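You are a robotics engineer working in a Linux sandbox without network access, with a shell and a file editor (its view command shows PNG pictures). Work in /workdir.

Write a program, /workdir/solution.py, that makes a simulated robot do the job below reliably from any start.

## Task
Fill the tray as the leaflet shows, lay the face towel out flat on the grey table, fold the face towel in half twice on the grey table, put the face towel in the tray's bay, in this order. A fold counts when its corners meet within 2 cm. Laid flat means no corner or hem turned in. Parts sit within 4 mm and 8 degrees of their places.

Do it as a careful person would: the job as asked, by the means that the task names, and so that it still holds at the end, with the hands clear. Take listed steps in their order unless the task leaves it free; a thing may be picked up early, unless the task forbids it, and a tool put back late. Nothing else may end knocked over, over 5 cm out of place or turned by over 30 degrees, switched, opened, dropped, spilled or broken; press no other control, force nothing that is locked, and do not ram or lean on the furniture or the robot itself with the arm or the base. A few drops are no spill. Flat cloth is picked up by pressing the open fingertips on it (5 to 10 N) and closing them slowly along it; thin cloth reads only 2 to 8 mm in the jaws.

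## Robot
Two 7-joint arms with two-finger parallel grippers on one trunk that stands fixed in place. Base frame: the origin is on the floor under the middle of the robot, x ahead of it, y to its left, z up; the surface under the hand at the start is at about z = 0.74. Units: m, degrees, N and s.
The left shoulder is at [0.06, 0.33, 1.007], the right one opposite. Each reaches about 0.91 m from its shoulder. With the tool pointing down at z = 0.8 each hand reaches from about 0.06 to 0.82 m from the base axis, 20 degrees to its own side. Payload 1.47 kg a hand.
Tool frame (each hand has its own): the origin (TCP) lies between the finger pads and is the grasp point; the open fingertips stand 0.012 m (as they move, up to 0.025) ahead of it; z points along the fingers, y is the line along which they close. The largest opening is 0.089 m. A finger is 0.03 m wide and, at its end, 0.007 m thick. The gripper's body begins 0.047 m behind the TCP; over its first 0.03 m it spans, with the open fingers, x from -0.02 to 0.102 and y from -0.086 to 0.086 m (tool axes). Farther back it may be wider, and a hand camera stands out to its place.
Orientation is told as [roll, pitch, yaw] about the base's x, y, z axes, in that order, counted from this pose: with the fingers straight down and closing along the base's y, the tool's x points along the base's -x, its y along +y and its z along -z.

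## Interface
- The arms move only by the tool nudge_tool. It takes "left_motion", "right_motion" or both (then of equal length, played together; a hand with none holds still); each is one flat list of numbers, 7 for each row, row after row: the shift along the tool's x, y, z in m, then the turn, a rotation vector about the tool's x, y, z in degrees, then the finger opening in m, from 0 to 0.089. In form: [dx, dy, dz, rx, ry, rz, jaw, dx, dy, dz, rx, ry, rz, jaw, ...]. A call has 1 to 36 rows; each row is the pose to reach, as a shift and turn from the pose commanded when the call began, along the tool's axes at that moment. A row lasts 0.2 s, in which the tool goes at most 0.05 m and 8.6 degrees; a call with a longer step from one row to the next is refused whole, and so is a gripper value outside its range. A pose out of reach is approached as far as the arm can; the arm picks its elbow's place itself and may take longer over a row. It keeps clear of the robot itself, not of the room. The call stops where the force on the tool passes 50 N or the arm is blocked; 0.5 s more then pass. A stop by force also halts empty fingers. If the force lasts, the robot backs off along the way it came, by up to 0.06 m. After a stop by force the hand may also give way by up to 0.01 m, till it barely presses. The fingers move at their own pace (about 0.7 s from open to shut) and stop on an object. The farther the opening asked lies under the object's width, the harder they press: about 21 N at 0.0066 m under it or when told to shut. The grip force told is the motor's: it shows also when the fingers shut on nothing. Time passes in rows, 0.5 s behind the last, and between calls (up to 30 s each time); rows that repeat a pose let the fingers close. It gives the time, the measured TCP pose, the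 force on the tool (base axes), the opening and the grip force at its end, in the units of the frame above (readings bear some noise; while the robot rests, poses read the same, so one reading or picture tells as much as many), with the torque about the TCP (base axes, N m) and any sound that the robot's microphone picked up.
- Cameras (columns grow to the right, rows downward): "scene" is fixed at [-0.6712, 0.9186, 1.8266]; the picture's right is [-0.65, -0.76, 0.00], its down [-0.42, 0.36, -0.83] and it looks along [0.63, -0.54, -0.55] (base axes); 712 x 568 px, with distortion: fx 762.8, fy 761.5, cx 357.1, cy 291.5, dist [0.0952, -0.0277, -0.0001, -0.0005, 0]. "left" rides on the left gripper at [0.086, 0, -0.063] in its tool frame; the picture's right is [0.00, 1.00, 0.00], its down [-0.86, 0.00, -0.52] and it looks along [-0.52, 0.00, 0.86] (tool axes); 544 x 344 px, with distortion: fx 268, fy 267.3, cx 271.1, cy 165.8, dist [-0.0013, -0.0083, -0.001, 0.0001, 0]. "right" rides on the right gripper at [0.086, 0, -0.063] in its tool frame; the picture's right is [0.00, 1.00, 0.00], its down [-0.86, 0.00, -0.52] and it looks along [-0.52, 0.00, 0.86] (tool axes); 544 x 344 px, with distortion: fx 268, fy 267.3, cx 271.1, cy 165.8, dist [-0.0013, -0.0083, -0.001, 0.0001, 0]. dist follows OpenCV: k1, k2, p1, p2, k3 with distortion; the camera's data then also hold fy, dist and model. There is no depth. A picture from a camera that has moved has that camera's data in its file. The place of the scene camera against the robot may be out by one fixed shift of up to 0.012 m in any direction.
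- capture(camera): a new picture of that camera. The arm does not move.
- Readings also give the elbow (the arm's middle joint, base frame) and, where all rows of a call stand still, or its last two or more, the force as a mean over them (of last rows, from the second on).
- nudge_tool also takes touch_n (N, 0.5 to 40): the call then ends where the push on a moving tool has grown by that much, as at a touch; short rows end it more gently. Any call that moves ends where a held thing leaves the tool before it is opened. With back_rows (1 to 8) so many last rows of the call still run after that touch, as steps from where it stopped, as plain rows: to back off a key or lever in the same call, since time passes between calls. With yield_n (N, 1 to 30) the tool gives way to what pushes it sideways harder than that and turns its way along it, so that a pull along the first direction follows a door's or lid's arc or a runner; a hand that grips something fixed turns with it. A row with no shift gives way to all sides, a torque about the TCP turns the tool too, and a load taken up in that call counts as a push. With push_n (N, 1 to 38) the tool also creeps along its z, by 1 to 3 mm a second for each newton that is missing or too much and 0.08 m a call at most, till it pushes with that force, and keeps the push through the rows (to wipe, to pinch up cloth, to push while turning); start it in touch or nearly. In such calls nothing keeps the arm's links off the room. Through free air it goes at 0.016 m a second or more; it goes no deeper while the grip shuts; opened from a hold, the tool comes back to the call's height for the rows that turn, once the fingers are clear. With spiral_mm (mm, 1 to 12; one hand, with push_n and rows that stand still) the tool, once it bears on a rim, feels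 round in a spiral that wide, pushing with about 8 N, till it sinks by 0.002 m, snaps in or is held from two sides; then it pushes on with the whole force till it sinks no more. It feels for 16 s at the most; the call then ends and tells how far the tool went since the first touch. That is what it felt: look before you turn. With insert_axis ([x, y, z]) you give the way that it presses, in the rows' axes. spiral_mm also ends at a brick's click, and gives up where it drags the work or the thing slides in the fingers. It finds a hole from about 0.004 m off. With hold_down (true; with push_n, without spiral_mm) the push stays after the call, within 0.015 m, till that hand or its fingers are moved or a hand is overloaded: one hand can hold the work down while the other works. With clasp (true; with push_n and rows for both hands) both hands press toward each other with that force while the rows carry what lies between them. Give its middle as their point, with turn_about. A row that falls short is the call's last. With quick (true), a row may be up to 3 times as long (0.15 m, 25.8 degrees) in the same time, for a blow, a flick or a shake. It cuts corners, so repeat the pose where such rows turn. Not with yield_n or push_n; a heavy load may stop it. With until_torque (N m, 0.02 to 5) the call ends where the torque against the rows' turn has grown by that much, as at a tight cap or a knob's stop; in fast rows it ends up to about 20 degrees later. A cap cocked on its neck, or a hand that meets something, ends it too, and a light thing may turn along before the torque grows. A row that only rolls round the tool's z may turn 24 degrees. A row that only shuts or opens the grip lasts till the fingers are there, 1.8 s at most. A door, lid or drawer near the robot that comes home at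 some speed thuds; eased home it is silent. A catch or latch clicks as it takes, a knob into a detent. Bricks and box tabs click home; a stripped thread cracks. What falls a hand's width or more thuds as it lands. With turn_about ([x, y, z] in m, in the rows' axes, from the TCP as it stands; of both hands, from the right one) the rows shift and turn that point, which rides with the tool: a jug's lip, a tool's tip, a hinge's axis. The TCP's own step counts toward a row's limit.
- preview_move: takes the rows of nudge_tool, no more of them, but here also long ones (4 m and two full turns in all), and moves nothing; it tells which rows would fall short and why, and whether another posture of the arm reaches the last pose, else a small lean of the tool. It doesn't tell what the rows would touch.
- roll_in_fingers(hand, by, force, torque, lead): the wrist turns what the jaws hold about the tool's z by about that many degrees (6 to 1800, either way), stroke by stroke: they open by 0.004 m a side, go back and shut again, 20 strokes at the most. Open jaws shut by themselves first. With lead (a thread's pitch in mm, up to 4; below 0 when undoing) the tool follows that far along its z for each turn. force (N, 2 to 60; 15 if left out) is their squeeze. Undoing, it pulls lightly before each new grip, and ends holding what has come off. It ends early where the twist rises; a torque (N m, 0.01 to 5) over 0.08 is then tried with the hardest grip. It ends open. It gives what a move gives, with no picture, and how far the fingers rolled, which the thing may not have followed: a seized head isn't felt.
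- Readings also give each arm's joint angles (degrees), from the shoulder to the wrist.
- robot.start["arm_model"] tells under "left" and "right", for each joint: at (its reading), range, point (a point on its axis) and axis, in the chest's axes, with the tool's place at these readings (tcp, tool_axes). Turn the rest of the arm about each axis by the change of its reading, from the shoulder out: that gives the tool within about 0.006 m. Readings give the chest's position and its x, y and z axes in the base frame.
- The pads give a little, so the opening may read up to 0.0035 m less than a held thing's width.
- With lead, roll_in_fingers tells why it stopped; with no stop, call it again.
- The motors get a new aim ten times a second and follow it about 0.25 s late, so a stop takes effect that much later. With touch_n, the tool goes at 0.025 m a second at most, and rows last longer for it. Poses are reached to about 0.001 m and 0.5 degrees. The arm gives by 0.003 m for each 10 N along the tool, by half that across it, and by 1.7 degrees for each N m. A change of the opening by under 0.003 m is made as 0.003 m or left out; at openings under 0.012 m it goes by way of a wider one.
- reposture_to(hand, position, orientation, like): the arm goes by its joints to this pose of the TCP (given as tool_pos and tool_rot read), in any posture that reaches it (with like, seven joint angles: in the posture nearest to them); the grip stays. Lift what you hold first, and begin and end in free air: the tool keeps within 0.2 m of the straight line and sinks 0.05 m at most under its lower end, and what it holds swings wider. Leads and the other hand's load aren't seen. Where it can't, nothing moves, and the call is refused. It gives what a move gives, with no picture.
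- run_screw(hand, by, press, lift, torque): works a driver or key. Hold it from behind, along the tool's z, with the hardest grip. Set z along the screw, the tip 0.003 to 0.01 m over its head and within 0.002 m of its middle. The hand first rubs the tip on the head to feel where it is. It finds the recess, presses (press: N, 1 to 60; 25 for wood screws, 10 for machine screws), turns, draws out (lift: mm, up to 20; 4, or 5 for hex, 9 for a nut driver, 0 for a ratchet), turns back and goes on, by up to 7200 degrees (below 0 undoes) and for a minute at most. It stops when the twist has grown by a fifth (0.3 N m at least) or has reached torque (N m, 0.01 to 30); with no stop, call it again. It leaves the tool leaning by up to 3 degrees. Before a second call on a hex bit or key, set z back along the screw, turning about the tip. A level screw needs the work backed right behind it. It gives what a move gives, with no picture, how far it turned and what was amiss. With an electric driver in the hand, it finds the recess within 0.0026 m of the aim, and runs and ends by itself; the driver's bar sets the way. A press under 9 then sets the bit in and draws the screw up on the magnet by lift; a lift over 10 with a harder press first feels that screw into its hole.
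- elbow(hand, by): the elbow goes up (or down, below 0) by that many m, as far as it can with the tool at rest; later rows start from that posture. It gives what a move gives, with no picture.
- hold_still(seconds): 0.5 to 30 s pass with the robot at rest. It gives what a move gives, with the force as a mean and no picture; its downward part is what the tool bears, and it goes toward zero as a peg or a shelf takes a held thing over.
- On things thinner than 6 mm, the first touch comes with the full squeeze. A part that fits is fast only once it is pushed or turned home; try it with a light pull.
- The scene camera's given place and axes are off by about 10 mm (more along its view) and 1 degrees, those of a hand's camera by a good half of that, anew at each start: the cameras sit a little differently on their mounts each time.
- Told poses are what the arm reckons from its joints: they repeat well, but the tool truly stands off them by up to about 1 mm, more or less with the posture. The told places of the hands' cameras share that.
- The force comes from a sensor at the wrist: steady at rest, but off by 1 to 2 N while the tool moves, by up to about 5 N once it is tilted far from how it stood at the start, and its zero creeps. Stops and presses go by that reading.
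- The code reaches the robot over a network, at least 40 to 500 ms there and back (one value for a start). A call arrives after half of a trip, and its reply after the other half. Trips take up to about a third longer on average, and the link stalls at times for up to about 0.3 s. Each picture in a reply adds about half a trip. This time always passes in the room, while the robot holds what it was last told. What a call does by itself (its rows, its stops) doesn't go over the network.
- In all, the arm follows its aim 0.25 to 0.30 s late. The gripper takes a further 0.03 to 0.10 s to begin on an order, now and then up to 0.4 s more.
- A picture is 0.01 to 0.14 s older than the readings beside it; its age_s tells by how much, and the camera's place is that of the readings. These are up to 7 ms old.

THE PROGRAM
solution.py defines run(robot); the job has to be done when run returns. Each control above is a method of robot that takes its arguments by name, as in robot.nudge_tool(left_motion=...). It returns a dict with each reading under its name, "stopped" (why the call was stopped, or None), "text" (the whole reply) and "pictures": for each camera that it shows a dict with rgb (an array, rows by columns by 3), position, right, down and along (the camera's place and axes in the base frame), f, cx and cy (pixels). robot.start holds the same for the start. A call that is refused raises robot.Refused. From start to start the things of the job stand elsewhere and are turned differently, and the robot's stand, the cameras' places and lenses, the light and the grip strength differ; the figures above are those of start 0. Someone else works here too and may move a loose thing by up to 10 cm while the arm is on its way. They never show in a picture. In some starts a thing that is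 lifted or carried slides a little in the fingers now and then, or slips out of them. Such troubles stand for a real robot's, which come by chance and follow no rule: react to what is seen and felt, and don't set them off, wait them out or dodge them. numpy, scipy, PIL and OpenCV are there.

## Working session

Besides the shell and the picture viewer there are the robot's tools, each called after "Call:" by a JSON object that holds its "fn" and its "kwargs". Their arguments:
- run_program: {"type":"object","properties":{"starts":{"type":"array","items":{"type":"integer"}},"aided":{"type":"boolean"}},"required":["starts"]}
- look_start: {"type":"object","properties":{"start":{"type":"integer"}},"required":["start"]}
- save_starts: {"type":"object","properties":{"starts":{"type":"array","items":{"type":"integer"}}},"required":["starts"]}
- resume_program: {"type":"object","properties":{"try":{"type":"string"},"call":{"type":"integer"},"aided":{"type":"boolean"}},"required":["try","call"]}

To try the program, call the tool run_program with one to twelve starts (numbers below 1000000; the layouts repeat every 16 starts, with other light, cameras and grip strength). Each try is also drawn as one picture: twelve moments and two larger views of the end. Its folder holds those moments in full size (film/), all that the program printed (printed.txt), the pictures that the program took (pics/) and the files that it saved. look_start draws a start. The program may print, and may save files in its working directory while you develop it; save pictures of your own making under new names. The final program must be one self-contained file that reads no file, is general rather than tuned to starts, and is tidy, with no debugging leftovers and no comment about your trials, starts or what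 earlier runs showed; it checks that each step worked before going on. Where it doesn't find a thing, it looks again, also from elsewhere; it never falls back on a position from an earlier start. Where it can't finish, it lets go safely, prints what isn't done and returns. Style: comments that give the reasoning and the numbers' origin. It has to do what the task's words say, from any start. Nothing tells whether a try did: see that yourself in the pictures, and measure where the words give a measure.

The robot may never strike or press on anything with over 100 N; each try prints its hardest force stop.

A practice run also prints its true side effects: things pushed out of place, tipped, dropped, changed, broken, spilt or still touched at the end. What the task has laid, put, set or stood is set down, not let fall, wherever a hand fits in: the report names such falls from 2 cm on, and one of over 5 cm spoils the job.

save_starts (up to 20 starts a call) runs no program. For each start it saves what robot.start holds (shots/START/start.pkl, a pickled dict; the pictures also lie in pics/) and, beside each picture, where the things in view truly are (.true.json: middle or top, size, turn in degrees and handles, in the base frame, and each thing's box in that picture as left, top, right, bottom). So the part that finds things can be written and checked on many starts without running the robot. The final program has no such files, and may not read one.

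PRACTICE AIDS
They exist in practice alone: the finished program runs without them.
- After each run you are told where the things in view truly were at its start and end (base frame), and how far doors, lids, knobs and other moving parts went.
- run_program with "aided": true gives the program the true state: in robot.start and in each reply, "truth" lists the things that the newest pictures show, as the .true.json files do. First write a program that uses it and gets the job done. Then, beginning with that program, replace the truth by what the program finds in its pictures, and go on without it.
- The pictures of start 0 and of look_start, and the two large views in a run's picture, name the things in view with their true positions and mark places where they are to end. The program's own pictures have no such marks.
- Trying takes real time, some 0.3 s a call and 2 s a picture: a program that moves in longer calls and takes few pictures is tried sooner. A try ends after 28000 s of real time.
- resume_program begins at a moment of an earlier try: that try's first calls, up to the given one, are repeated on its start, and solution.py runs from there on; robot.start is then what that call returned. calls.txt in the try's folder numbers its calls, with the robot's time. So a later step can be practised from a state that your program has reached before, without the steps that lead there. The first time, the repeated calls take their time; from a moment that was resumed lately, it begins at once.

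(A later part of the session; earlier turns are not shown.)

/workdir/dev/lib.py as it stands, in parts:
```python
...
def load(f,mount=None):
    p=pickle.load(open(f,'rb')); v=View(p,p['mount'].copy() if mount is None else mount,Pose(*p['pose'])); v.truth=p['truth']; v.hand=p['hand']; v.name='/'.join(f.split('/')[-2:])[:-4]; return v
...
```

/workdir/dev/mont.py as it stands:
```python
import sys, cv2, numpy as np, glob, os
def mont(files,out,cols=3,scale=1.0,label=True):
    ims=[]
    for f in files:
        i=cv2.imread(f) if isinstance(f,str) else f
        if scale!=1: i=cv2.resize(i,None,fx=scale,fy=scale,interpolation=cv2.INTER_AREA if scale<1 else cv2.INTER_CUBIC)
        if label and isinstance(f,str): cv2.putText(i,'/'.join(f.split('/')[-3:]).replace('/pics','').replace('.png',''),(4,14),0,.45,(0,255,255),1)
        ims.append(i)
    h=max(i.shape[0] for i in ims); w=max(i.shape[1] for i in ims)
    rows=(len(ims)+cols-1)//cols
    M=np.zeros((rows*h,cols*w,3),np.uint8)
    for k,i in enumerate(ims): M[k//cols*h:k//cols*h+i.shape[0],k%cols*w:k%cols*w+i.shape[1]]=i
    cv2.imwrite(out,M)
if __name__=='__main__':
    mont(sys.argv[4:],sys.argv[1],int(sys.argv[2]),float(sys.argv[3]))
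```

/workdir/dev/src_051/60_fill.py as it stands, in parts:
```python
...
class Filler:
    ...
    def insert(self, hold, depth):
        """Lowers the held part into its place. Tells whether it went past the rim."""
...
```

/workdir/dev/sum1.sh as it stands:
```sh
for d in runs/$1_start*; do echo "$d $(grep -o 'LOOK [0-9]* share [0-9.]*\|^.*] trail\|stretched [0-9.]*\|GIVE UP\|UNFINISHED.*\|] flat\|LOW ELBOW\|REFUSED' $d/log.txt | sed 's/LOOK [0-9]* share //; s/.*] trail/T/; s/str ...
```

```bash
cd /workdir; sh dev/sum1.sh 052; grep "CYCLE\|CORNER\|VERDICT\|FOLD\|STOW\|FAIL\|NO ROOM\|STOP\|TEXT\|UNFINISHED" runs/052_start*/log.txt | sed 's/runs.052_start//; s/.log.txt//' | cut -c1-140
```

```text
runs/052_start800  [20 48s
runs/052_start817 0.29 T 0.70 S0.307 0.76 S0.286 1.00 0.51 0.28 GIVE UP 0.37 T 0.57 S0.332 0.86 S0.295 1.01 0.52 0.28 0.29  [250 604s
runs/052_start834 0.34 T 0.49 S0.285 1.01 0.52 0.28 GIVE UP 0.26 T 0.47 S0.419 0.58 S0.273 1.01 0.53 0.28 0.29  [220 517s
runs/052_start851 0.42 T 0.45 S0.273 1.00 0.54 0.29 GIVE UP 0.56 T 0.46 S0.37 0.76 S0.279 1.00 0.52 0.28  [249 570s
runs/052_start869 0.38 T 0.34 S0.307 0.79 S0.272 1.00 0.51 0.28 GIVE UP 0.27 T 0.27 S0.185 0.36 S0.343 0.67 S0.287 1.01 0.52 0.28  [254 588s
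runs/052_start886 0.41 T 0.50 S0.27 0.90 S0.282 0.91 S0.293 GIVE UP 0.91 S0.282 1.01 0.53 0.27 GIVE UP  [168 410s
runs/052_start903 0.37 T 0.40 S0.42 0.53 S0.279 1.01 0.52 0.27 GIVE UP 0.20 T 0.44 S0.39 0.71 S0.286 UNFINISHED time cap  [217 526s
runs/052_start923 0.32 T 0.50 S0.419 0.52 S0.258 0.52 T 0.51 S0.256 0.92 S0.28 1.01 0.52 0.28 0.29  [205 476s
runs/052_start940 0.37 T 0.38 S0.41 0.39 S0.37 0.71 T 0.60 S0.42 0.51 S0.268 0.99 0.51 0.28  [191 456s
runs/052_start957 0.34 T 0.53 S0.287 0.73 GIVE UP 0.82 S0.295 1.00 0.52 0.28 GIVE UP 0.38 T 0.49 S0.268 1.01 0.52 0.28  [254 582s
runs/052_start974 0.41 T 0.34 S0.262 0.39 S0.419 0.51 T 0.74 S0.3 0.77 S0.273 1.00 0.52 0.27 0.29  [191 482s
runs/052_start991 0.40 T 0.37 S0.42 0.54 S0.275 1.00 0.52 0.28 GIVE UP 0.59 T 0.69 S0.42 0.49 S0.42 0.47 T 0.51 S0.275 UNFINISHED time cap  [228 556s
817:[85 207s] CYCLE {'ex': 0.055, 'cap': 520, 'nostow': True}
817:[99 243s] FOLD1 R [2, 8, 6] L [-5, 5, 9]
817:[101 246s]   CORNER F1 1 miss 8 true 8 top err [0.0, -3.0] stack err [-1.0, -0.0]
817:[103 249s]   CORNER F1 2 miss 6 true 7 top err [-2.0, -2.0] stack err [-1.0, 0.0]
817:[103 249s]   VERDICT sides [146.0, 297.0, 150.0, 313.0] stray 5 top 11 heaped 0.00 [8.0, 6.0]
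817:[116 282s] FOLD2 L2 [-5, 4, 5] L3 [6, 4, 14] L4 [4, -6, 19] max 13
817:[118 284s]   CORNER F2 2 miss 18 true 13 top err [-4.0, -1.0] stack err [-1.0, 2.0]
817:[118 284s]   VERDICT sides [157.0, 161.0, 160.0, 154.0] stray 9 top 21 heaped 0.03 [18.0]
817:[198 480s] CYCLE {'ex': 0.04, 'cap': 520, 'nostow': False}
817:[212 517s] FOLD1 R [-6, 5, 8] L [-9, 3, 6]
817:[214 519s]   CORNER F1 1 miss 11 true 8 top err [-4.0, -2.0] stack err [-2.0, 0.0]
817:[216 522s]   CORNER F1 2 miss 11 true 9 top err [-3.0, 1.0] stack err [-1.0, 2.0]
817:[216 522s]   VERDICT sides [150.0, 303.0, 149.0, 312.0] stray 9 top 10 heaped 0.00 [11.0, 11.0]
817:[229 554s] FOLD2 L2 [-9, 3, 7] L3 [-1, 10, 12] L4 [7, 4, 19] max 16
817:[234 566s]   CORNER F2 2 miss 21 true 16 top err [-2.0, -3.0] stack err [1.0, 1.0]
817:[234 566s]   VERDICT sides [158.0, 159.0, 161.0, 155.0] stray 14 top 21 heaped 0.09 [21.0]
817:[248 600s] STOW L2 [-9, 4, 5] L3 [0, 18, 7] L4 [6, 15, 17] max 18
817:[250 604s]   CORNER bay 2 miss 6 true 19 top err [-1.0, -3.0] stack err [1.0, -0.0]
817:[250 604s]   VERDICT sides [158.0, 157.0, 159.0, 159.0] stray 8 top 20 heaped 0.07 [6.0]
834:[58 142s] CYCLE {'ex': 0.04, 'cap': 520, 'nostow': False}
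834:[72 178s] FOLD1 R [-7, 9, 13] L [-8, 5, 3]
834:[74 181s]   CORNER F1 1 miss 12 true 11 top err [2.0, -1.0] stack err [1.0, 1.0]
834:[76 184s]   CORNER F1 2 miss 10 true 9 top err [-1.0, -3.0] stack err [0.0, -0.0]
834:[76 184s]   VERDICT sides [150.0, 302.0, 149.0, 314.0] stray 9 top 10 heaped 0.00 [12.0, 10.0]
834:[89 214s] FOLD2 L2 [-7, 5, 5] L3 [-4, 6, 10] L4 [3, -3, 25] max 12
834:[91 216s]   CORNER F2 2 miss 21 true 13 top err [-0.0, -4.0] stack err [3.0, 1.0]
834:[91 216s]   VERDICT sides [157.0, 158.0, 160.0, 154.0] stray 8 top 21 heaped 0.06 [21.0]
834:[105 248s] STOW L2 [-6, 2, 6] L3 [-3, 7, 11] L4 [6, -5, 26] max 14
834:[107 251s]   CORNER bay 2 miss 15 true 15 top err [1.0, -5.0] stack err [2.0, -1.0]
834:[107 251s]   VERDICT sides [155.0, 157.0, 164.0, 157.0] stray 9 top 21 heaped 0.04 [15.0]
834:[173 416s] CYCLE {'ex': 0.055, 'cap': 520, 'nostow': False}
834:[187 448s] FOLD1 R [-7, 5, 0] L [-17, 7, 14]
834:[189 451s]   CORNER F1 1 miss 14 true 9 top err [-1.0, -2.0] stack err [2.0, 4.0]
834:[191 454s]   CORNER F1 2 miss 21 true 18 top err [-2.0, -1.0] stack err [1.0, -5.0]
834:[191 454s]   VERDICT sides [150.0, 303.0, 153.0, 316.0] stray 9 top 11 heaped 0.01 [14.0, 21.0]
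834:[204 479s] FOLD2 L2 [-15, 7, 6] L3 [-4, 3, 9] L4 [7, -11, 2] max 28
834:[206 481s]   CORNER F2 2 miss 35 true 28 top err [2.0, -1.0] stack err [-7.0, -5.0]
834:[206 481s]   VERDICT sides [160.0, 160.0, 164.0, 153.0] stray 14 top 22 heaped 0.02 [35.0]
834:[220 517s] STOW L2 [-17, 8, 6] L3 [-3, 5, 7] L4 [12, -12, 0] max 35
851:[67 160s] CYCLE {'ex': 0.055, 'cap': 520, 'nostow': False}
851:[81 191s] FOLD1 R [-18, 5, 6] L [-15, 3, 12]
851:[83 194s]   CORNER F1 1 miss 22 true 19 top err [-3.0, -4.0] stack err [0.0, -1.0]
851:[85 196s]   CORNER F1 2 miss 21 true 15 top err [-4.0, -0.0] stack err [1.0, -2.0]
851:[85 196s]   VERDICT sides [156.0, 300.0, 155.0, 316.0] stray 7 top 10 heaped 0.01 [22.0, 21.0]
851:[98 226s] FOLD2 L2 [-14, 3, 7] L3 [-11, 7, 14] L4 [7, -1, 14] max 21
851:[100 228s]   CORNER F2 2 miss 60 true 21 top err [-58.0, -3.0] stack err [1.0, -7.0]
851:[100 228s]   VERDICT sides [165.0, 158.0, 161.0, 156.0] stray 6 top 21 heaped 0.03 [60.0]
851:[114 259s] STOW L2 [-16, 5, 7] L3 [-12, 9, 13] L4 [7, -1, 12] max 23
851:[116 262s]   CORNER bay 2 miss 3 true 24 top err [-2.0, -0.0] stack err [-0.0, -7.0]
851:[116 262s]   VERDICT sides [163.0, 156.0, 165.0, 151.0] stray 7 top 22 heaped 0.04 [3.0]
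851:[197 456s] CYCLE {'ex': 0.04, 'cap': 520, 'nostow': False}
851:[211 491s] FOLD1 R [-3, 6, 13] L [-6, 4, 8]
851:[213 494s]   CORNER F1 1 miss 7 true 7 top err [-1.0, -0.0] stack err [-0.0, 0.0]
851:[215 496s]   CORNER F1 2 miss 9 true 7 top err [-4.0, -0.0] stack err [-0.0, 2.0]
851:[215 496s]   VERDICT sides [147.0, 301.0, 151.0, 311.0] stray 7 top 10 heaped 0.00 [7.0, 9.0]
851:[228 526s] FOLD2 L2 [-6, 3, 4] L3 [5, 8, 8] L4 [11, -1, 17] max 17
851:[233 537s]   CORNER F2 2 miss 22 true 17 top err [-3.0, -1.0] stack err [-2.0, 2.0]
851:[233 537s]   VERDICT sides [155.0, 161.0, 166.0, 153.0] stray 10 top 21 heaped 0.07 [22.0]
851:[247 567s] STOW L2 [-7, 3, 5] L3 [4, 8, 9] L4 [6, 2, 19] max 13
851:[249 570s]   CORNER bay 2 miss 9 true 13 top err [-2.0, -1.0] stack err [0.0, 2.0]
851:[249 570s]   VERDICT sides [156.0, 157.0, 164.0, 153.0] stray 10 top 20 heaped 0.05 [9.0]
869:[76 185s] CYCLE {'ex': 0.04, 'cap': 520, 'nostow': True}
869:[90 221s] FOLD1 R [2, 11, 5] L [-9, 3, 11]
869:[92 224s]   CORNER F1 1 miss 10 true 11 top err [-1.0, -3.0] stack err [-2.0, -0.0]
869:[94 227s]   CORNER F1 2 miss 9 true 9 top err [-0.0, 4.0] stack err [-1.0, 4.0]
869:[94 227s]   VERDICT sides [147.0, 302.0, 149.0, 310.0] stray 8 top 10 heaped 0.00 [10.0, 9.0]
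869:[107 254s] FOLD2 L2 [-6, 7, 6] L3 [13, 3, 12] L4 [9, 2, 18] max 19
869:[109 257s]   CORNER F2 2 miss 19 true 19 top err [-3.0, 0.0] stack err [-2.0, -2.0]
869:[109 257s]   VERDICT sides [153.0, 158.0, 162.0, 153.0] stray 11 top 22 heaped 0.02 [19.0]
869:[202 468s] CYCLE {'ex': 0.055, 'cap': 520, 'nostow': False}
869:[216 506s] FOLD1 R [-4, 9, 9] L [-12, 6, 8]
869:[218 510s]   CORNER F1 1 miss 12 true 10 top err [-1.0, -3.0] stack err [-0.0, 0.0]
869:[220 514s]   CORNER F1 2 miss 14 true 13 top err [-2.0, -2.0] stack err [-1.0, 1.0]
869:[220 514s]   VERDICT sides [149.0, 302.0, 151.0, 312.0] stray 6 top 11 heaped 0.00 [12.0, 14.0]
869:[236 549s] FOLD2 L2 [-10, 6, 4] L3 [1, 5, 11] L4 [3, -3, 22] max 15
869:[238 551s]   CORNER F2 2 miss 21 true 16 top err [-2.0, 1.0] stack err [0.0, 2.0]
869:[238 551s]   VERDICT sides [157.0, 158.0, 159.0, 154.0] stray 8 top 22 heaped 0.02 [21.0]
869:[252 585s] STOW L2 [-10, 2, 5] L3 [4, 3, 11] L4 [10, -7, 22] max 21
869:[254 588s]   CORNER bay 2 miss 11 true 22 top err [-1.0, 1.0] stack err [1.0, 2.0]
869:[254 588s]   VERDICT sides [155.0, 156.0, 169.0, 155.0] stray 11 top 21 heaped 0.04 [11.0]
886:[89 234s] STOP stopped in row 16 (left hand): the held thing left the tool; the commanded pose is now the measured one
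886:[115 292s] CYCLE {'ex': 0.055, 'cap': 520, 'nostow': False}
886:[129 328s] FOLD1 R [-5, 11, 10] L [-9, 6, 10]
886:[131 331s]   CORNER F1 1 miss 12 true 12 top err [2.0, -3.0] stack err [0.0, -0.0]
886:[133 335s]   CORNER F1 2 miss 11 true 11 top err [-1.0, -2.0] stack err [0.0, 1.0]
886:[133 335s]   VERDICT sides [150.0, 307.0, 149.0, 311.0] stray 9 top 10 heaped 0.00 [12.0, 11.0]
886:[146 361s] FOLD2 L2 [-7, 6, 6] L3 [-3, 6, 14] L4 [-2, -9, 23] max 15
886:[148 364s]   CORNER F2 2 miss 34 true 16 top err [-5.0, -16.0] stack err [-3.0, 0.0]
886:[148 364s]   VERDICT sides [157.0, 157.0, 150.0, 154.0] stray 6 top 22 heaped 0.05 [34.0]
886:[162 396s] STOW L2 [-6, 3, 6] L3 [1, 4, 13] L4 [3, -1, 21] max 9
886:[164 398s]   CORNER bay 2 miss 7 true 10 top err [-3.0, -2.0] stack err [-1.0, 0.0]
886:[164 398s]   VERDICT sides [150.0, 154.0, 160.0, 155.0] stray 6 top 21 heaped 0.08 [7.0]
903:[91 227s] CYCLE {'ex': 0.04, 'cap': 520, 'nostow': False}
903:[105 265s] FOLD1 R [-12, 7, 13] L [-7, 5, 5]
903:[107 268s]   CORNER F1 1 miss 17 true 14 top err [-1.0, -3.0] stack err [1.0, 0.0]
903:[109 271s]   CORNER F1 2 miss 9 true 9 top err [-1.0, -2.0] stack err [0.0, 1.0]
903:[109 271s]   VERDICT sides [152.0, 303.0, 148.0, 312.0] stray 8 top 11 heaped 0.00 [17.0, 9.0]
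903:[122 297s] FOLD2 L2 [-7, 6, 5] L3 [-11, 9, 21] L4 [-6, -10, 16] max 19
903:[124 300s]   CORNER F2 2 miss 20 true 20 top err [-7.0, 5.0] stack err [-3.0, 2.0]
903:[124 300s]   VERDICT sides [155.0, 163.0, 146.0, 153.0] stray 7 top 21 heaped 0.17 [20.0]
903:[138 335s] STOW L2 [-6, 2, 5] L3 [-8, 10, 18] L4 [0, -4, 16] max 16
903:[140 337s]   CORNER bay 2 miss 12 true 16 top err [-4.0, 1.0] stack err [-2.0, -0.0]
903:[140 337s]   VERDICT sides [158.0, 159.0, 151.0, 155.0] stray 9 top 21 heaped 0.08 [12.0]
903:[149 364s] STOP stopped in row 25 (left hand): the held thing left the tool; the commanded pose is now the measured one
903:[217 526s] UNFINISHED time cap
923:[153 365s] CYCLE {'ex': 0.055, 'cap': 520, 'nostow': False}
923:[167 400s] FOLD1 R [-10, 10, 8] L [-6, 6, 6]
923:[169 403s]   CORNER F1 1 miss 15 true 14 top err [-1.0, -0.0] stack err [-1.0, 1.0]
923:[171 406s]   CORNER F1 2 miss 8 true 8 top err [-1.0, 1.0] stack err [1.0, 4.0]
923:[171 406s]   VERDICT sides [150.0, 308.0, 149.0, 310.0] stray 7 top 10 heaped 0.01 [15.0, 8.0]
923:[184 431s] FOLD2 L2 [-6, 5, 6] L3 [-1, 14, 14] L4 [5, 8, 25] max 14
923:[189 442s]   CORNER F2 2 miss 16 true 14 top err [-1.0, -1.0] stack err [2.0, 1.0]
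923:[189 442s]   VERDICT sides [161.0, 158.0, 155.0, 158.0] stray 9 top 21 heaped 0.03 [16.0]
923:[203 473s] STOW L2 [-6, 8, 2] L3 [0, 23, 8] L4 [3, 19, 22] max 23
923:[205 476s]   CORNER bay 2 miss 6 true 23 top err [0.0, -2.0] stack err [1.0, 0.0]
923:[205 476s]   VERDICT sides [157.0, 162.0, 156.0, 162.0] stray 4 top 21 heaped 0.01 [6.0]
940:[139 335s] CYCLE {'ex': 0.04, 'cap': 520, 'nostow': False}
940:[153 372s] FOLD1 R [-10, 4, 10] L [-1, 3, 12]
940:[155 375s]   CORNER F1 1 miss 14 true 11 top err [-8.0, 1.0] stack err [-1.0, -0.0]
940:[157 379s]   CORNER F1 2 miss 5 true 3 top err [-4.0, -0.0] stack err [-0.0, 2.0]
940:[157 379s]   VERDICT sides [149.0, 301.0, 147.0, 308.0] stray 4 top 11 heaped 0.03 [14.0, 5.0]
940:[170 409s] FOLD2 L2 [-1, 3, 6] L3 [4, 5, 12] L4 [13, -2, 21] max 14
940:[175 422s]   CORNER F2 2 miss 22 true 15 top err [-2.0, -3.0] stack err [1.0, 2.0]
940:[175 422s]   VERDICT sides [155.0, 160.0, 167.0, 154.0] stray 9 top 21 heaped 0.01 [22.0]
940:[182 445s] TEXT left hand out of reach, approached as far as the arm can: row 5 (row 5: the arm is stretched; short by 0.003 m and 0.0 d
940:[189 453s] STOW L2 [-1, 2, 6] L3 [4, 6, 12] L4 [9, -1, 22] max 10
940:[191 456s]   CORNER bay 2 miss 11 true 10 top err [-3.0, -3.0] stack err [-0.0, 2.0]
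940:[191 456s]   VERDICT sides [153.0, 156.0, 165.0, 152.0] stray 8 top 21 heaped 0.01 [11.0]
957:[79 178s] STOP stopped in row 21 (right hand): the held thing left the tool; the commanded pose is now the measured one
957:[116 271s] CYCLE {'ex': 0.055, 'cap': 520, 'nostow': True}
957:[130 306s] FOLD1 R [-4, 10, 12] L [-8, 4, 9]
957:[132 308s]   CORNER F1 1 miss 10 true 11 top err [2.0, -3.0] stack err [-1.0, 0.0]
957:[134 312s]   CORNER F1 2 miss 11 true 9 top err [-2.0, 1.0] stack err [0.0, 2.0]
957:[134 312s]   VERDICT sides [150.0, 302.0, 150.0, 311.0] stray 9 top 10 heaped 0.00 [10.0, 11.0]
957:[147 343s] FOLD2 L2 [-7, 4, 5] L3 [1, 6, 8] L4 [3, -2, 15] max 11
957:[149 345s]   CORNER F2 2 miss 17 true 12 top err [-3.0, -1.0] stack err [-0.0, 3.0]
957:[149 345s]   VERDICT sides [158.0, 161.0, 155.0, 156.0] stray 10 top 21 heaped 0.05 [17.0]
957:[205 469s] CYCLE {'ex': 0.04, 'cap': 520, 'nostow': False}
957:[219 507s] FOLD1 R [-10, 10, 11] L [-8, 4, 6]
957:[221 510s]   CORNER F1 1 miss 15 true 14 top err [-1.0, -2.0] stack err [-2.0, -0.0]
957:[223 513s]   CORNER F1 2 miss 11 true 9 top err [-2.0, 0.0] stack err [1.0, 2.0]
957:[223 513s]   VERDICT sides [151.0, 300.0, 150.0, 316.0] stray 10 top 10 heaped 0.00 [15.0, 11.0]
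957:[236 544s] FOLD2 L2 [-8, 4, 5] L3 [-5, 11, 10] L4 [6, 0, 14] max 15
957:[238 547s]   CORNER F2 2 miss 20 true 16 top err [-1.0, -1.0] stack err [2.0, -3.0]
957:[238 547s]   VERDICT sides [158.0, 161.0, 161.0, 155.0] stray 10 top 20 heaped 0.09 [20.0]
957:[252 580s] STOW L2 [-7, 0, 5] L3 [-5, 11, 9] L4 [10, -2, 12] max 19
957:[254 582s]   CORNER bay 2 miss 3 true 20 top err [-1.0, -1.0] stack err [1.0, -10.0]
957:[254 582s]   VERDICT sides [152.0, 157.0, 167.0, 157.0] stray 12 top 22 heaped 0.08 [3.0]
974:[142 362s] CYCLE {'ex': 0.04, 'cap': 520, 'nostow': False}
974:[156 400s] FOLD1 R [-5, 8, 8] L [-10, 7, 7]
974:[158 403s]   CORNER F1 1 miss 11 true 9 top err [3.0, -3.0] stack err [1.0, 1.0]
974:[160 406s]   CORNER F1 2 miss 13 true 12 top err [-2.0, 6.0] stack err [-0.0, -0.0]
974:[160 406s]   VERDICT sides [149.0, 302.0, 151.0, 309.0] stray 9 top 11 heaped 0.00 [11.0, 13.0]
974:[173 440s] FOLD2 L2 [-10, 7, 6] L3 [-2, 12, 7] L4 [9, 5, 13] max 19
974:[175 443s]   CORNER F2 2 miss 91 true 19 top err [-61.0, -60.0] stack err [0.0, 0.0]
974:[175 443s]   VERDICT sides [158.0, 164.0, 163.0, 138.0] stray 13 top 33 heaped 0.12 [91.0]
974:[189 480s] STOW L2 [-9, 3, 5] L3 [1, 14, 5] L4 [15, 5, 6] max 24
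974:[191 482s]   CORNER bay 2 miss 3 true 24 top err [-1.0, -4.0] stack err [1.0, -8.0]
974:[191 482s]   VERDICT sides [158.0, 158.0, 165.0, 160.0] stray 10 top 22 heaped 0.04 [3.0]
991:[83 196s] CYCLE {'ex': 0.055, 'cap': 520, 'nostow': False}
991:[97 232s] FOLD1 R [-7, 5, 17] L [-4, 1, 5]
991:[99 234s]   CORNER F1 1 miss 6 true 9 top err [-0.0, 4.0] stack err [1.0, -2.0]
991:[101 237s]   CORNER F1 2 miss 6 true 4 top err [-1.0, -1.0] stack err [0.0, 2.0]
991:[101 237s]   VERDICT sides [147.0, 301.0, 151.0, 312.0] stray 5 top 10 heaped 0.02 [6.0, 6.0]
991:[114 263s] FOLD2 L2 [-4, 1, 5] L3 [6, 4, 12] L4 [10, -6, 21] max 15
991:[116 266s]   CORNER F2 2 miss 21 true 16 top err [-3.0, -2.0] stack err [1.0, -0.0]
991:[116 266s]   VERDICT sides [158.0, 160.0, 165.0, 144.0] stray 9 top 22 heaped 0.02 [21.0]
991:[130 297s] STOW L2 [-3, 0, 5] L3 [8, 8, 11] L4 [10, 2, 20] max 13
991:[132 299s]   CORNER bay 2 miss 9 true 14 top err [-1.0, -2.0] stack err [-0.0, 1.0]
991:[132 299s]   VERDICT sides [156.0, 150.0, 166.0, 156.0] stray 13 top 18 heaped 0.28 [9.0]
991:[228 556s] UNFINISHED time cap
```

View /workdir/runs/052_start903/film.png

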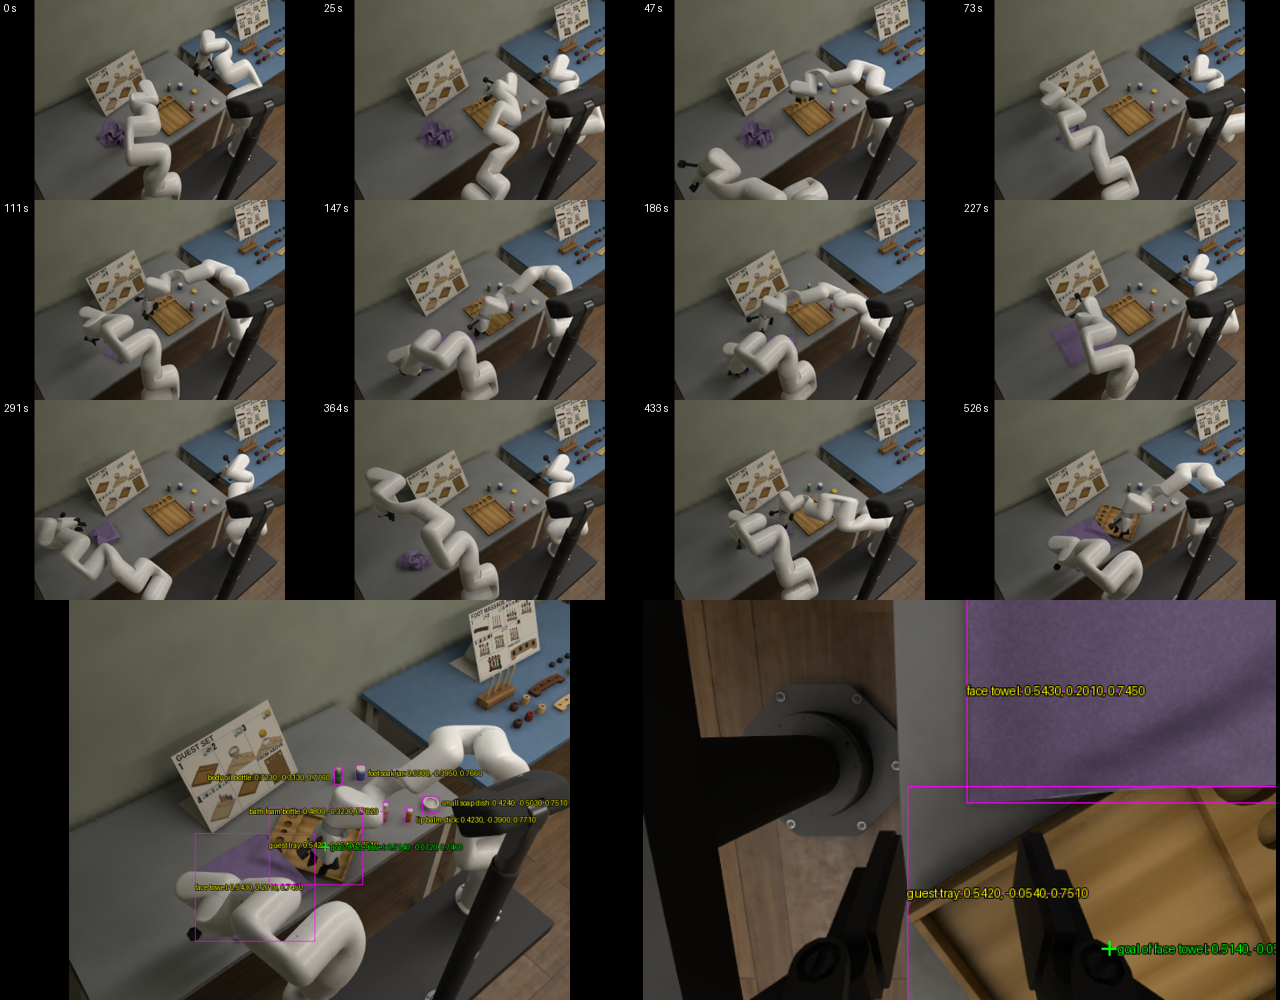

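```bash
cd /workdir; d=runs/052_start903; tail -22 $d/log.txt | cut -c1-200; python3 - <<'E'
import glob,pickle
for f in sorted(glob.glob('/workdir/runs/052_start903/p*_*.pkl'))[-12:]:
    t=pickle.load(open(f,'rb'))['truth']; print(f[-14:], t.get('guest tray',{}).get('centre'), t.get('guest tray',{}).get('turn'), list(t.get('guest tray',{}).keys())[:0])
E
tail -22 $d/calls.txt | cut -c1-250; tail -12 $d/joints.txt; ls $d/film; cat $d/printed.txt | tail
```

```text
[145 354s]   GIVE UP [0.0043, 0.0888]
[149 364s] STOP stopped in row 25 (left hand): the held thing left the tool; the commanded pose is now the measured one
[163 382s]   quad [0.176, 0.115, 0.162, 0.093] stray 0.0390 share 0.200
[163 382s] LOOK 8 share 0.20 ('open', 0.22, 'sides', [0.184, 0.181, 0.062, 0.07])
[163 382s] pair -9.00 None
[163 382s] trail 0.35 ([0.531, 0.369, 0.75], 217)
[167 392s]   pinch left end 0.0063 w 0.0040 corner2 [76.0, 7.0, -3.0]
[177 413s]   quad [0.104, 0.326, 0.165, 0.274] stray 0.0256 share 0.436
[177 413s] LOOK 9 share 0.44 ('open', 0.44, 'sides', [0.169, 0.117, 0.236, 0.165])
[177 413s] pair 0.72 {'left': ([0.596, 0.3, 0.748], -41), 'right': ([0.549, 0.038, 0.764], 214)}
[182 433s]   pinch left end 0.0034 w 0.0043 corner2 [-2.0, 2.0, 2.0]
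[182 433s]   pinch right end 0.0047 w 0.0029 corner0 [-49.0, -28.0, 1.0]
[185 447s]   stretched 0.39 [0.6, -2.6, -0.4] [0.4, 1.5, -0.1] [0.0024, 0.0029] corner2 [-0.0, 2.0, 1.0]
[191 466s] UNWIND right [-152.2, 60.3, 142.0, 148.8, -50.5, 62.1, 38.8]
[193 471s]   unwound right [-24.0, -19.3, -0.5, 122.6, -0.2, 76.7, 0.0]
[205 483s]   quad [0.317, 0.309, 0.321, 0.139] stray 0.0468 share 0.709
[205 483s] LOOK 10 share 0.71 ('open', 0.72, 'sides', [0.292, 0.165, 0.279, 0.296])
[205 483s] pair 1.93 {'left': ([0.637, 0.215, 0.746], -69), 'right': ([0.529, -0.012, 0.748], 179)}
[210 502s]   pinch left end 0.0034 w 0.0053 corner3 [1.0, 2.0, 2.0]
[210 502s]   pinch right end 0.0077 w 0.0092 corner0 [11.0, 3.0, 9.0]
[212 511s]   stretched 0.286 [0.7, -2.0, -0.8] [0.5, 1.4, 0.4] [0.0053, 0.0024] corner3 [1.0, 1.0, 1.0]
[217 526s] UNFINISHED time cap
/p159_left.pkl None None []
/p161_left.pkl None None []
/p163_left.pkl None None []
/p173_left.pkl None None []
/p175_left.pkl None None []
/p177_left.pkl [0.545, -0.166, 0.751] None []
/p195_left.pkl None None []
/p197_left.pkl None None []
/p199_left.pkl [0.545, -0.166, 0.751] None []
/p201_left.pkl None None []
/p203_left.pkl [0.545, -0.166, 0.751] None []
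/p205_left.pkl [0.545, -0.166, 0.751] None []
196 474.9 s nudge_tool
197 475.1 s capture
198 476.8 s nudge_tool
199 477.1 s capture
200 478.8 s nudge_tool
201 479.1 s capture
202 480.7 s nudge_tool
203 480.9 s capture
204 482.6 s nudge_tool
205 482.8 s capture
206 488.8 s nudge_tool
207 490.5 s nudge_tool
208 492.6 s nudge_tool
209 494.4 s nudge_tool
210 501.5 s nudge_tool
211 507.1 s nudge_tool
212 511.0 s nudge_tool
213 514.7 s nudge_tool
214 516.9 s nudge_tool
215 521.8 s nudge_tool
216 523.8 s nudge_tool
217 526.0 s nudge_tool
206 [1.8, 37.0, 9.8, 79.6, -2.7, 69.2, 121.5] [-0.2, 21.9, 33.4, 108.9, -8.9, 49.5, 37.4] [0.6618, 0.2245, 0.8767] [0.5292, -0.0391, 0.8784]
207 [1.6, 43.8, 9.8, 83.9, -4.6, 58.2, 122.7] [1.9, 31.7, 30.3, 112.0, -16.6, 38.1, 41.6] [0.6624, 0.225, 0.7859] [0.529, -0.0396, 0.7877]
208 [1.9, 45.6, 9.4, 84.3, -4.6, 55.6, 122.3] [1.9, 31.6, 30.3, 112.0, -16.6, 38.0, 41.6] [0.6633, 0.2242, 0.7657] [0.529, -0.0397, 0.7878]
209 [1.9, 45.6, 9.4, 84.3, -4.6, 55.6, 122.3] [2.8, 33.5, 29.0, 111.9, -17.6, 36.4, 42.1] [0.6633, 0.2245, 0.7657] [0.5297, -0.0403, 0.772]
210 [2.4, 41.8, 9.5, 90.9, -4.2, 52.3, 123.4] [6.1, 35.3, 28.3, 108.8, -18.3, 37.7, 44.5] [0.6439, 0.2161, 0.7676] [0.5296, -0.0172, 0.7719]
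211 [-20.0, 5.2, 11.3, 89.3, 18.5, 89.4, 80.3] [0.2, 33.0, 53.7, 65.0, -12.1, 78.9, -43.6] [0.552, 0.3281, 1.1082] [0.5515, 0.0747, 1.1139]
212 [-21.3, 6.1, 9.9, 87.8, 18.3, 90.9, 77.9] [-5.6, 29.4, 55.0, 70.3, -9.1, 77.4, -46.3] [0.5515, 0.3519, 1.109] [0.5513, 0.0494, 1.1144]
213 [-13.2, 36.8, 10.9, 50.8, 16.2, 73.8, 78.8] [0.6, 50.4, 48.3, 49.7, -18.5, 50.4, -65.7] [0.7678, 0.3369, 1.1128] [0.7669, 0.032, 1.1061]
214 [-12.6, 39.4, 10.3, 51.5, 15.6, 74.1, 79.3] [1.0, 52.1, 47.1, 50.7, -18.6, 50.4, -65.3] [0.7691, 0.3357, 1.0732] [0.7669, 0.0337, 1.0711]
215 [-18.4, 4.6, 9.8, 149.1, 34.8, 34.6, 51.2] [-4.9, 30.5, 44.8, 131.7, -19.3, 14.3, -38.1] [0.4125, 0.3354, 0.7742] [0.4128, 0.0393, 0.7729]
216 [-18.5, 4.5, 9.8, 149.3, 35.7, 34.5, 50.2] [-4.9, 30.4, 44.8, 131.7, -19.3, 14.3, -38.1] [0.4123, 0.3355, 0.7742] [0.4127, 0.0391, 0.7728]
217 [-20.2, -16.1, 8.0, 149.9, 27.7, 53.7, 59.4] [-29.8, 16.0, 74.4, 133.6, -2.6, 27.6, -45.5] [0.3921, 0.3355, 0.8772] [0.3933, 0.0393, 0.8763]
00_0s.png
01_25s.png
02_47s.png
03_73s.png
04_111s.png
05_147s.png
06_186s.png
07_227s.png
08_291s.png
09_364s.png
10_433s.png
11_526s.png
```

```bash
cd /workdir; python3 - <<'E'
import sys,glob,cv2
sys.path.insert(0,'dev')
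from mont import mont
fs=sorted(glob.glob('runs/052_start*/corner*.png')); print(len(fs))
mont([cv2.imread(f) for f in fs],'tmp/m.png',10,.85)
E
grep -h "UNWIND\|unwound" runs/052_start*/log.txt
```

```text
60
[77 195s] UNWIND right [-148.5, 63.0, 140.5, 148.4, -53.2, 65.5, 41.0]
[79 201s]   unwound right [-23.7, -19.2, -0.7, 122.4, -0.2, 76.8, 0.3]
[163 403s] UNWIND right [-147.1, 63.1, 139.7, 148.0, -54.1, 66.0, 41.5]
[165 409s]   unwound right [-24.0, -19.1, -0.7, 122.3, 0.0, 76.9, 0.0]
[190 469s] UNWIND right [-149.9, 61.9, 141.1, 148.5, -52.1, 64.3, 40.3]
[192 474s]   unwound right [-23.7, -19.3, -0.7, 122.4, -0.4, 76.9, 0.2]
[230 557s] UNWIND left [-176.7, -15.7, 176.4, 135.9, 64.7, -4.9, -55.4]
[232 564s]   unwound left [-9.6, -19.1, -0.5, 122.2, -0.1, 77.1, 0.0]
[147 356s] UNWIND right [-153.5, 59.6, 142.5, 149.0, -49.5, 61.3, 38.0]
[149 362s]   unwound right [-23.7, -19.4, -0.8, 122.5, -0.3, 76.8, 0.4]
[15 36s] UNWIND right [119.5, -45.8, -98.6, 114.1, -17.5, 54.0, -73.3]
[17 42s]   unwound right [20.1, -19.4, 0.1, 122.6, 0.0, 76.7, 0.0]
[162 385s] UNWIND left [117.9, 40.8, -120.5, 143.2, 61.2, 40.0, -43.6]
[164 391s]   unwound left [0.5, -19.2, 0.5, 122.3, 0.1, 76.9, -0.1]
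[189 445s] UNWIND right [-152.2, 60.6, 142.0, 148.8, -50.3, 62.6, 38.7]
[191 450s]   unwound right [-24.1, -19.0, -0.4, 122.1, -0.2, 77.2, 0.2]
[229 528s] UNWIND left [-175.2, -16.2, 175.2, 136.9, 44.6, -4.7, -37.4]
[231 534s]   unwound left [-8.8, -19.3, 0.9, 122.4, 0.4, 76.8, -0.3]
[228 538s] UNWIND left [-133.3, 7.8, 117.4, 152.1, -36.4, 5.3, 27.6]
[230 544s]   unwound left [-9.8, -19.1, 0.2, 122.2, 0.1, 77.0, 0.0]
[4 9s] UNWIND right [-134.4, 60.5, 154.2, 146.9, -37.8, 63.6, 30.9]
[6 15s]   unwound right [2.1, -19.3, 2.2, 122.5, 0.5, 76.9, -0.4]
[59 157s] UNWIND right [-152.6, 60.3, 141.9, 149.2, -50.5, 61.9, 38.9]
[61 162s]   unwound right [-23.7, -19.2, -0.9, 122.3, -0.2, 77.0, -0.1]
[191 466s] UNWIND right [-152.2, 60.3, 142.0, 148.8, -50.5, 62.1, 38.8]
[193 471s]   unwound right [-24.0, -19.3, -0.5, 122.6, -0.2, 76.7, 0.0]
[4 9s] UNWIND left [141.6, 61.1, -153.2, 146.7, 39.1, 64.4, -31.7]
[6 15s]   unwound left [2.2, -19.3, 2.0, 122.5, 0.5, 76.9, -0.3]
[22 54s] UNWIND right [121.3, -13.6, -105.3, 147.1, -71.4, 7.3, 55.8]
[24 59s]   unwound right [26.5, -19.3, -0.2, 122.5, -0.2, 76.7, 0.2]
[83 202s] UNWIND left [116.5, 55.0, -123.2, 148.0, 68.4, 52.2, -47.8]
[85 207s]   unwound left [0.7, -19.2, 0.2, 122.3, 0.1, 76.9, -0.2]
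[124 297s] UNWIND right [-135.2, 73.3, 137.4, 147.0, -63.0, 78.5, 48.4]
[126 303s]   unwound right [-23.3, -19.6, -1.2, 122.8, -0.3, 76.6, 0.3]
[145 354s] UNWIND right [-148.0, 62.9, 140.1, 148.3, -53.8, 65.3, 41.2]
[147 359s]   unwound right [-23.6, -19.3, -0.9, 122.5, -0.3, 76.7, 0.4]
[185 434s] UNWIND left [-169.8, -16.0, 175.9, 135.0, 66.3, -4.6, -56.9]
[187 439s]   unwound left [-4.2, -19.0, 0.2, 122.2, 0.3, 77.0, -0.2]
[78 187s] UNWIND left [122.0, 68.5, -118.4, 144.6, 79.2, 67.1, -52.1]
[80 192s]   unwound left [20.3, -19.4, -0.7, 122.5, -0.1, 76.8, 0.1]
[131 324s] UNWIND right [-153.8, 59.6, 142.2, 149.4, -49.4, 60.4, 38.1]
[133 329s]   unwound right [-23.8, -19.4, -0.7, 122.5, -0.2, 76.8, 0.3]
[171 412s] UNWIND left [-157.9, -14.1, 174.9, 134.9, 89.9, -4.9, -78.9]
[173 419s]   unwound left [2.3, -19.3, 2.6, 122.5, 1.0, 76.7, -1.0]
[17 43s] UNWIND right [158.4, -19.9, -116.7, 114.7, -52.6, 71.3, 122.0]
[19 51s]   unwound right [21.8, -19.1, 0.6, 122.2, 0.3, 77.1, -0.2]
[82 186s] UNWIND right [-142.5, 67.3, 138.3, 147.7, -57.6, 70.8, 44.2]
[84 191s]   unwound right [-24.0, -19.1, -0.5, 122.3, -0.3, 76.9, 0.0]
[108 260s] UNWIND right [-154.0, 59.1, 142.8, 149.0, -48.7, 60.6, 37.2]
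[110 266s]   unwound right [-24.1, -19.3, -0.6, 122.5, -0.1, 76.9, 0.1]
[84 213s] UNWIND left [115.3, 62.1, -128.7, 148.9, 60.5, 66.1, -44.6]
[86 218s]   unwound left [-0.3, -19.2, 0.0, 122.4, 0.0, 76.8, 0.1]
```

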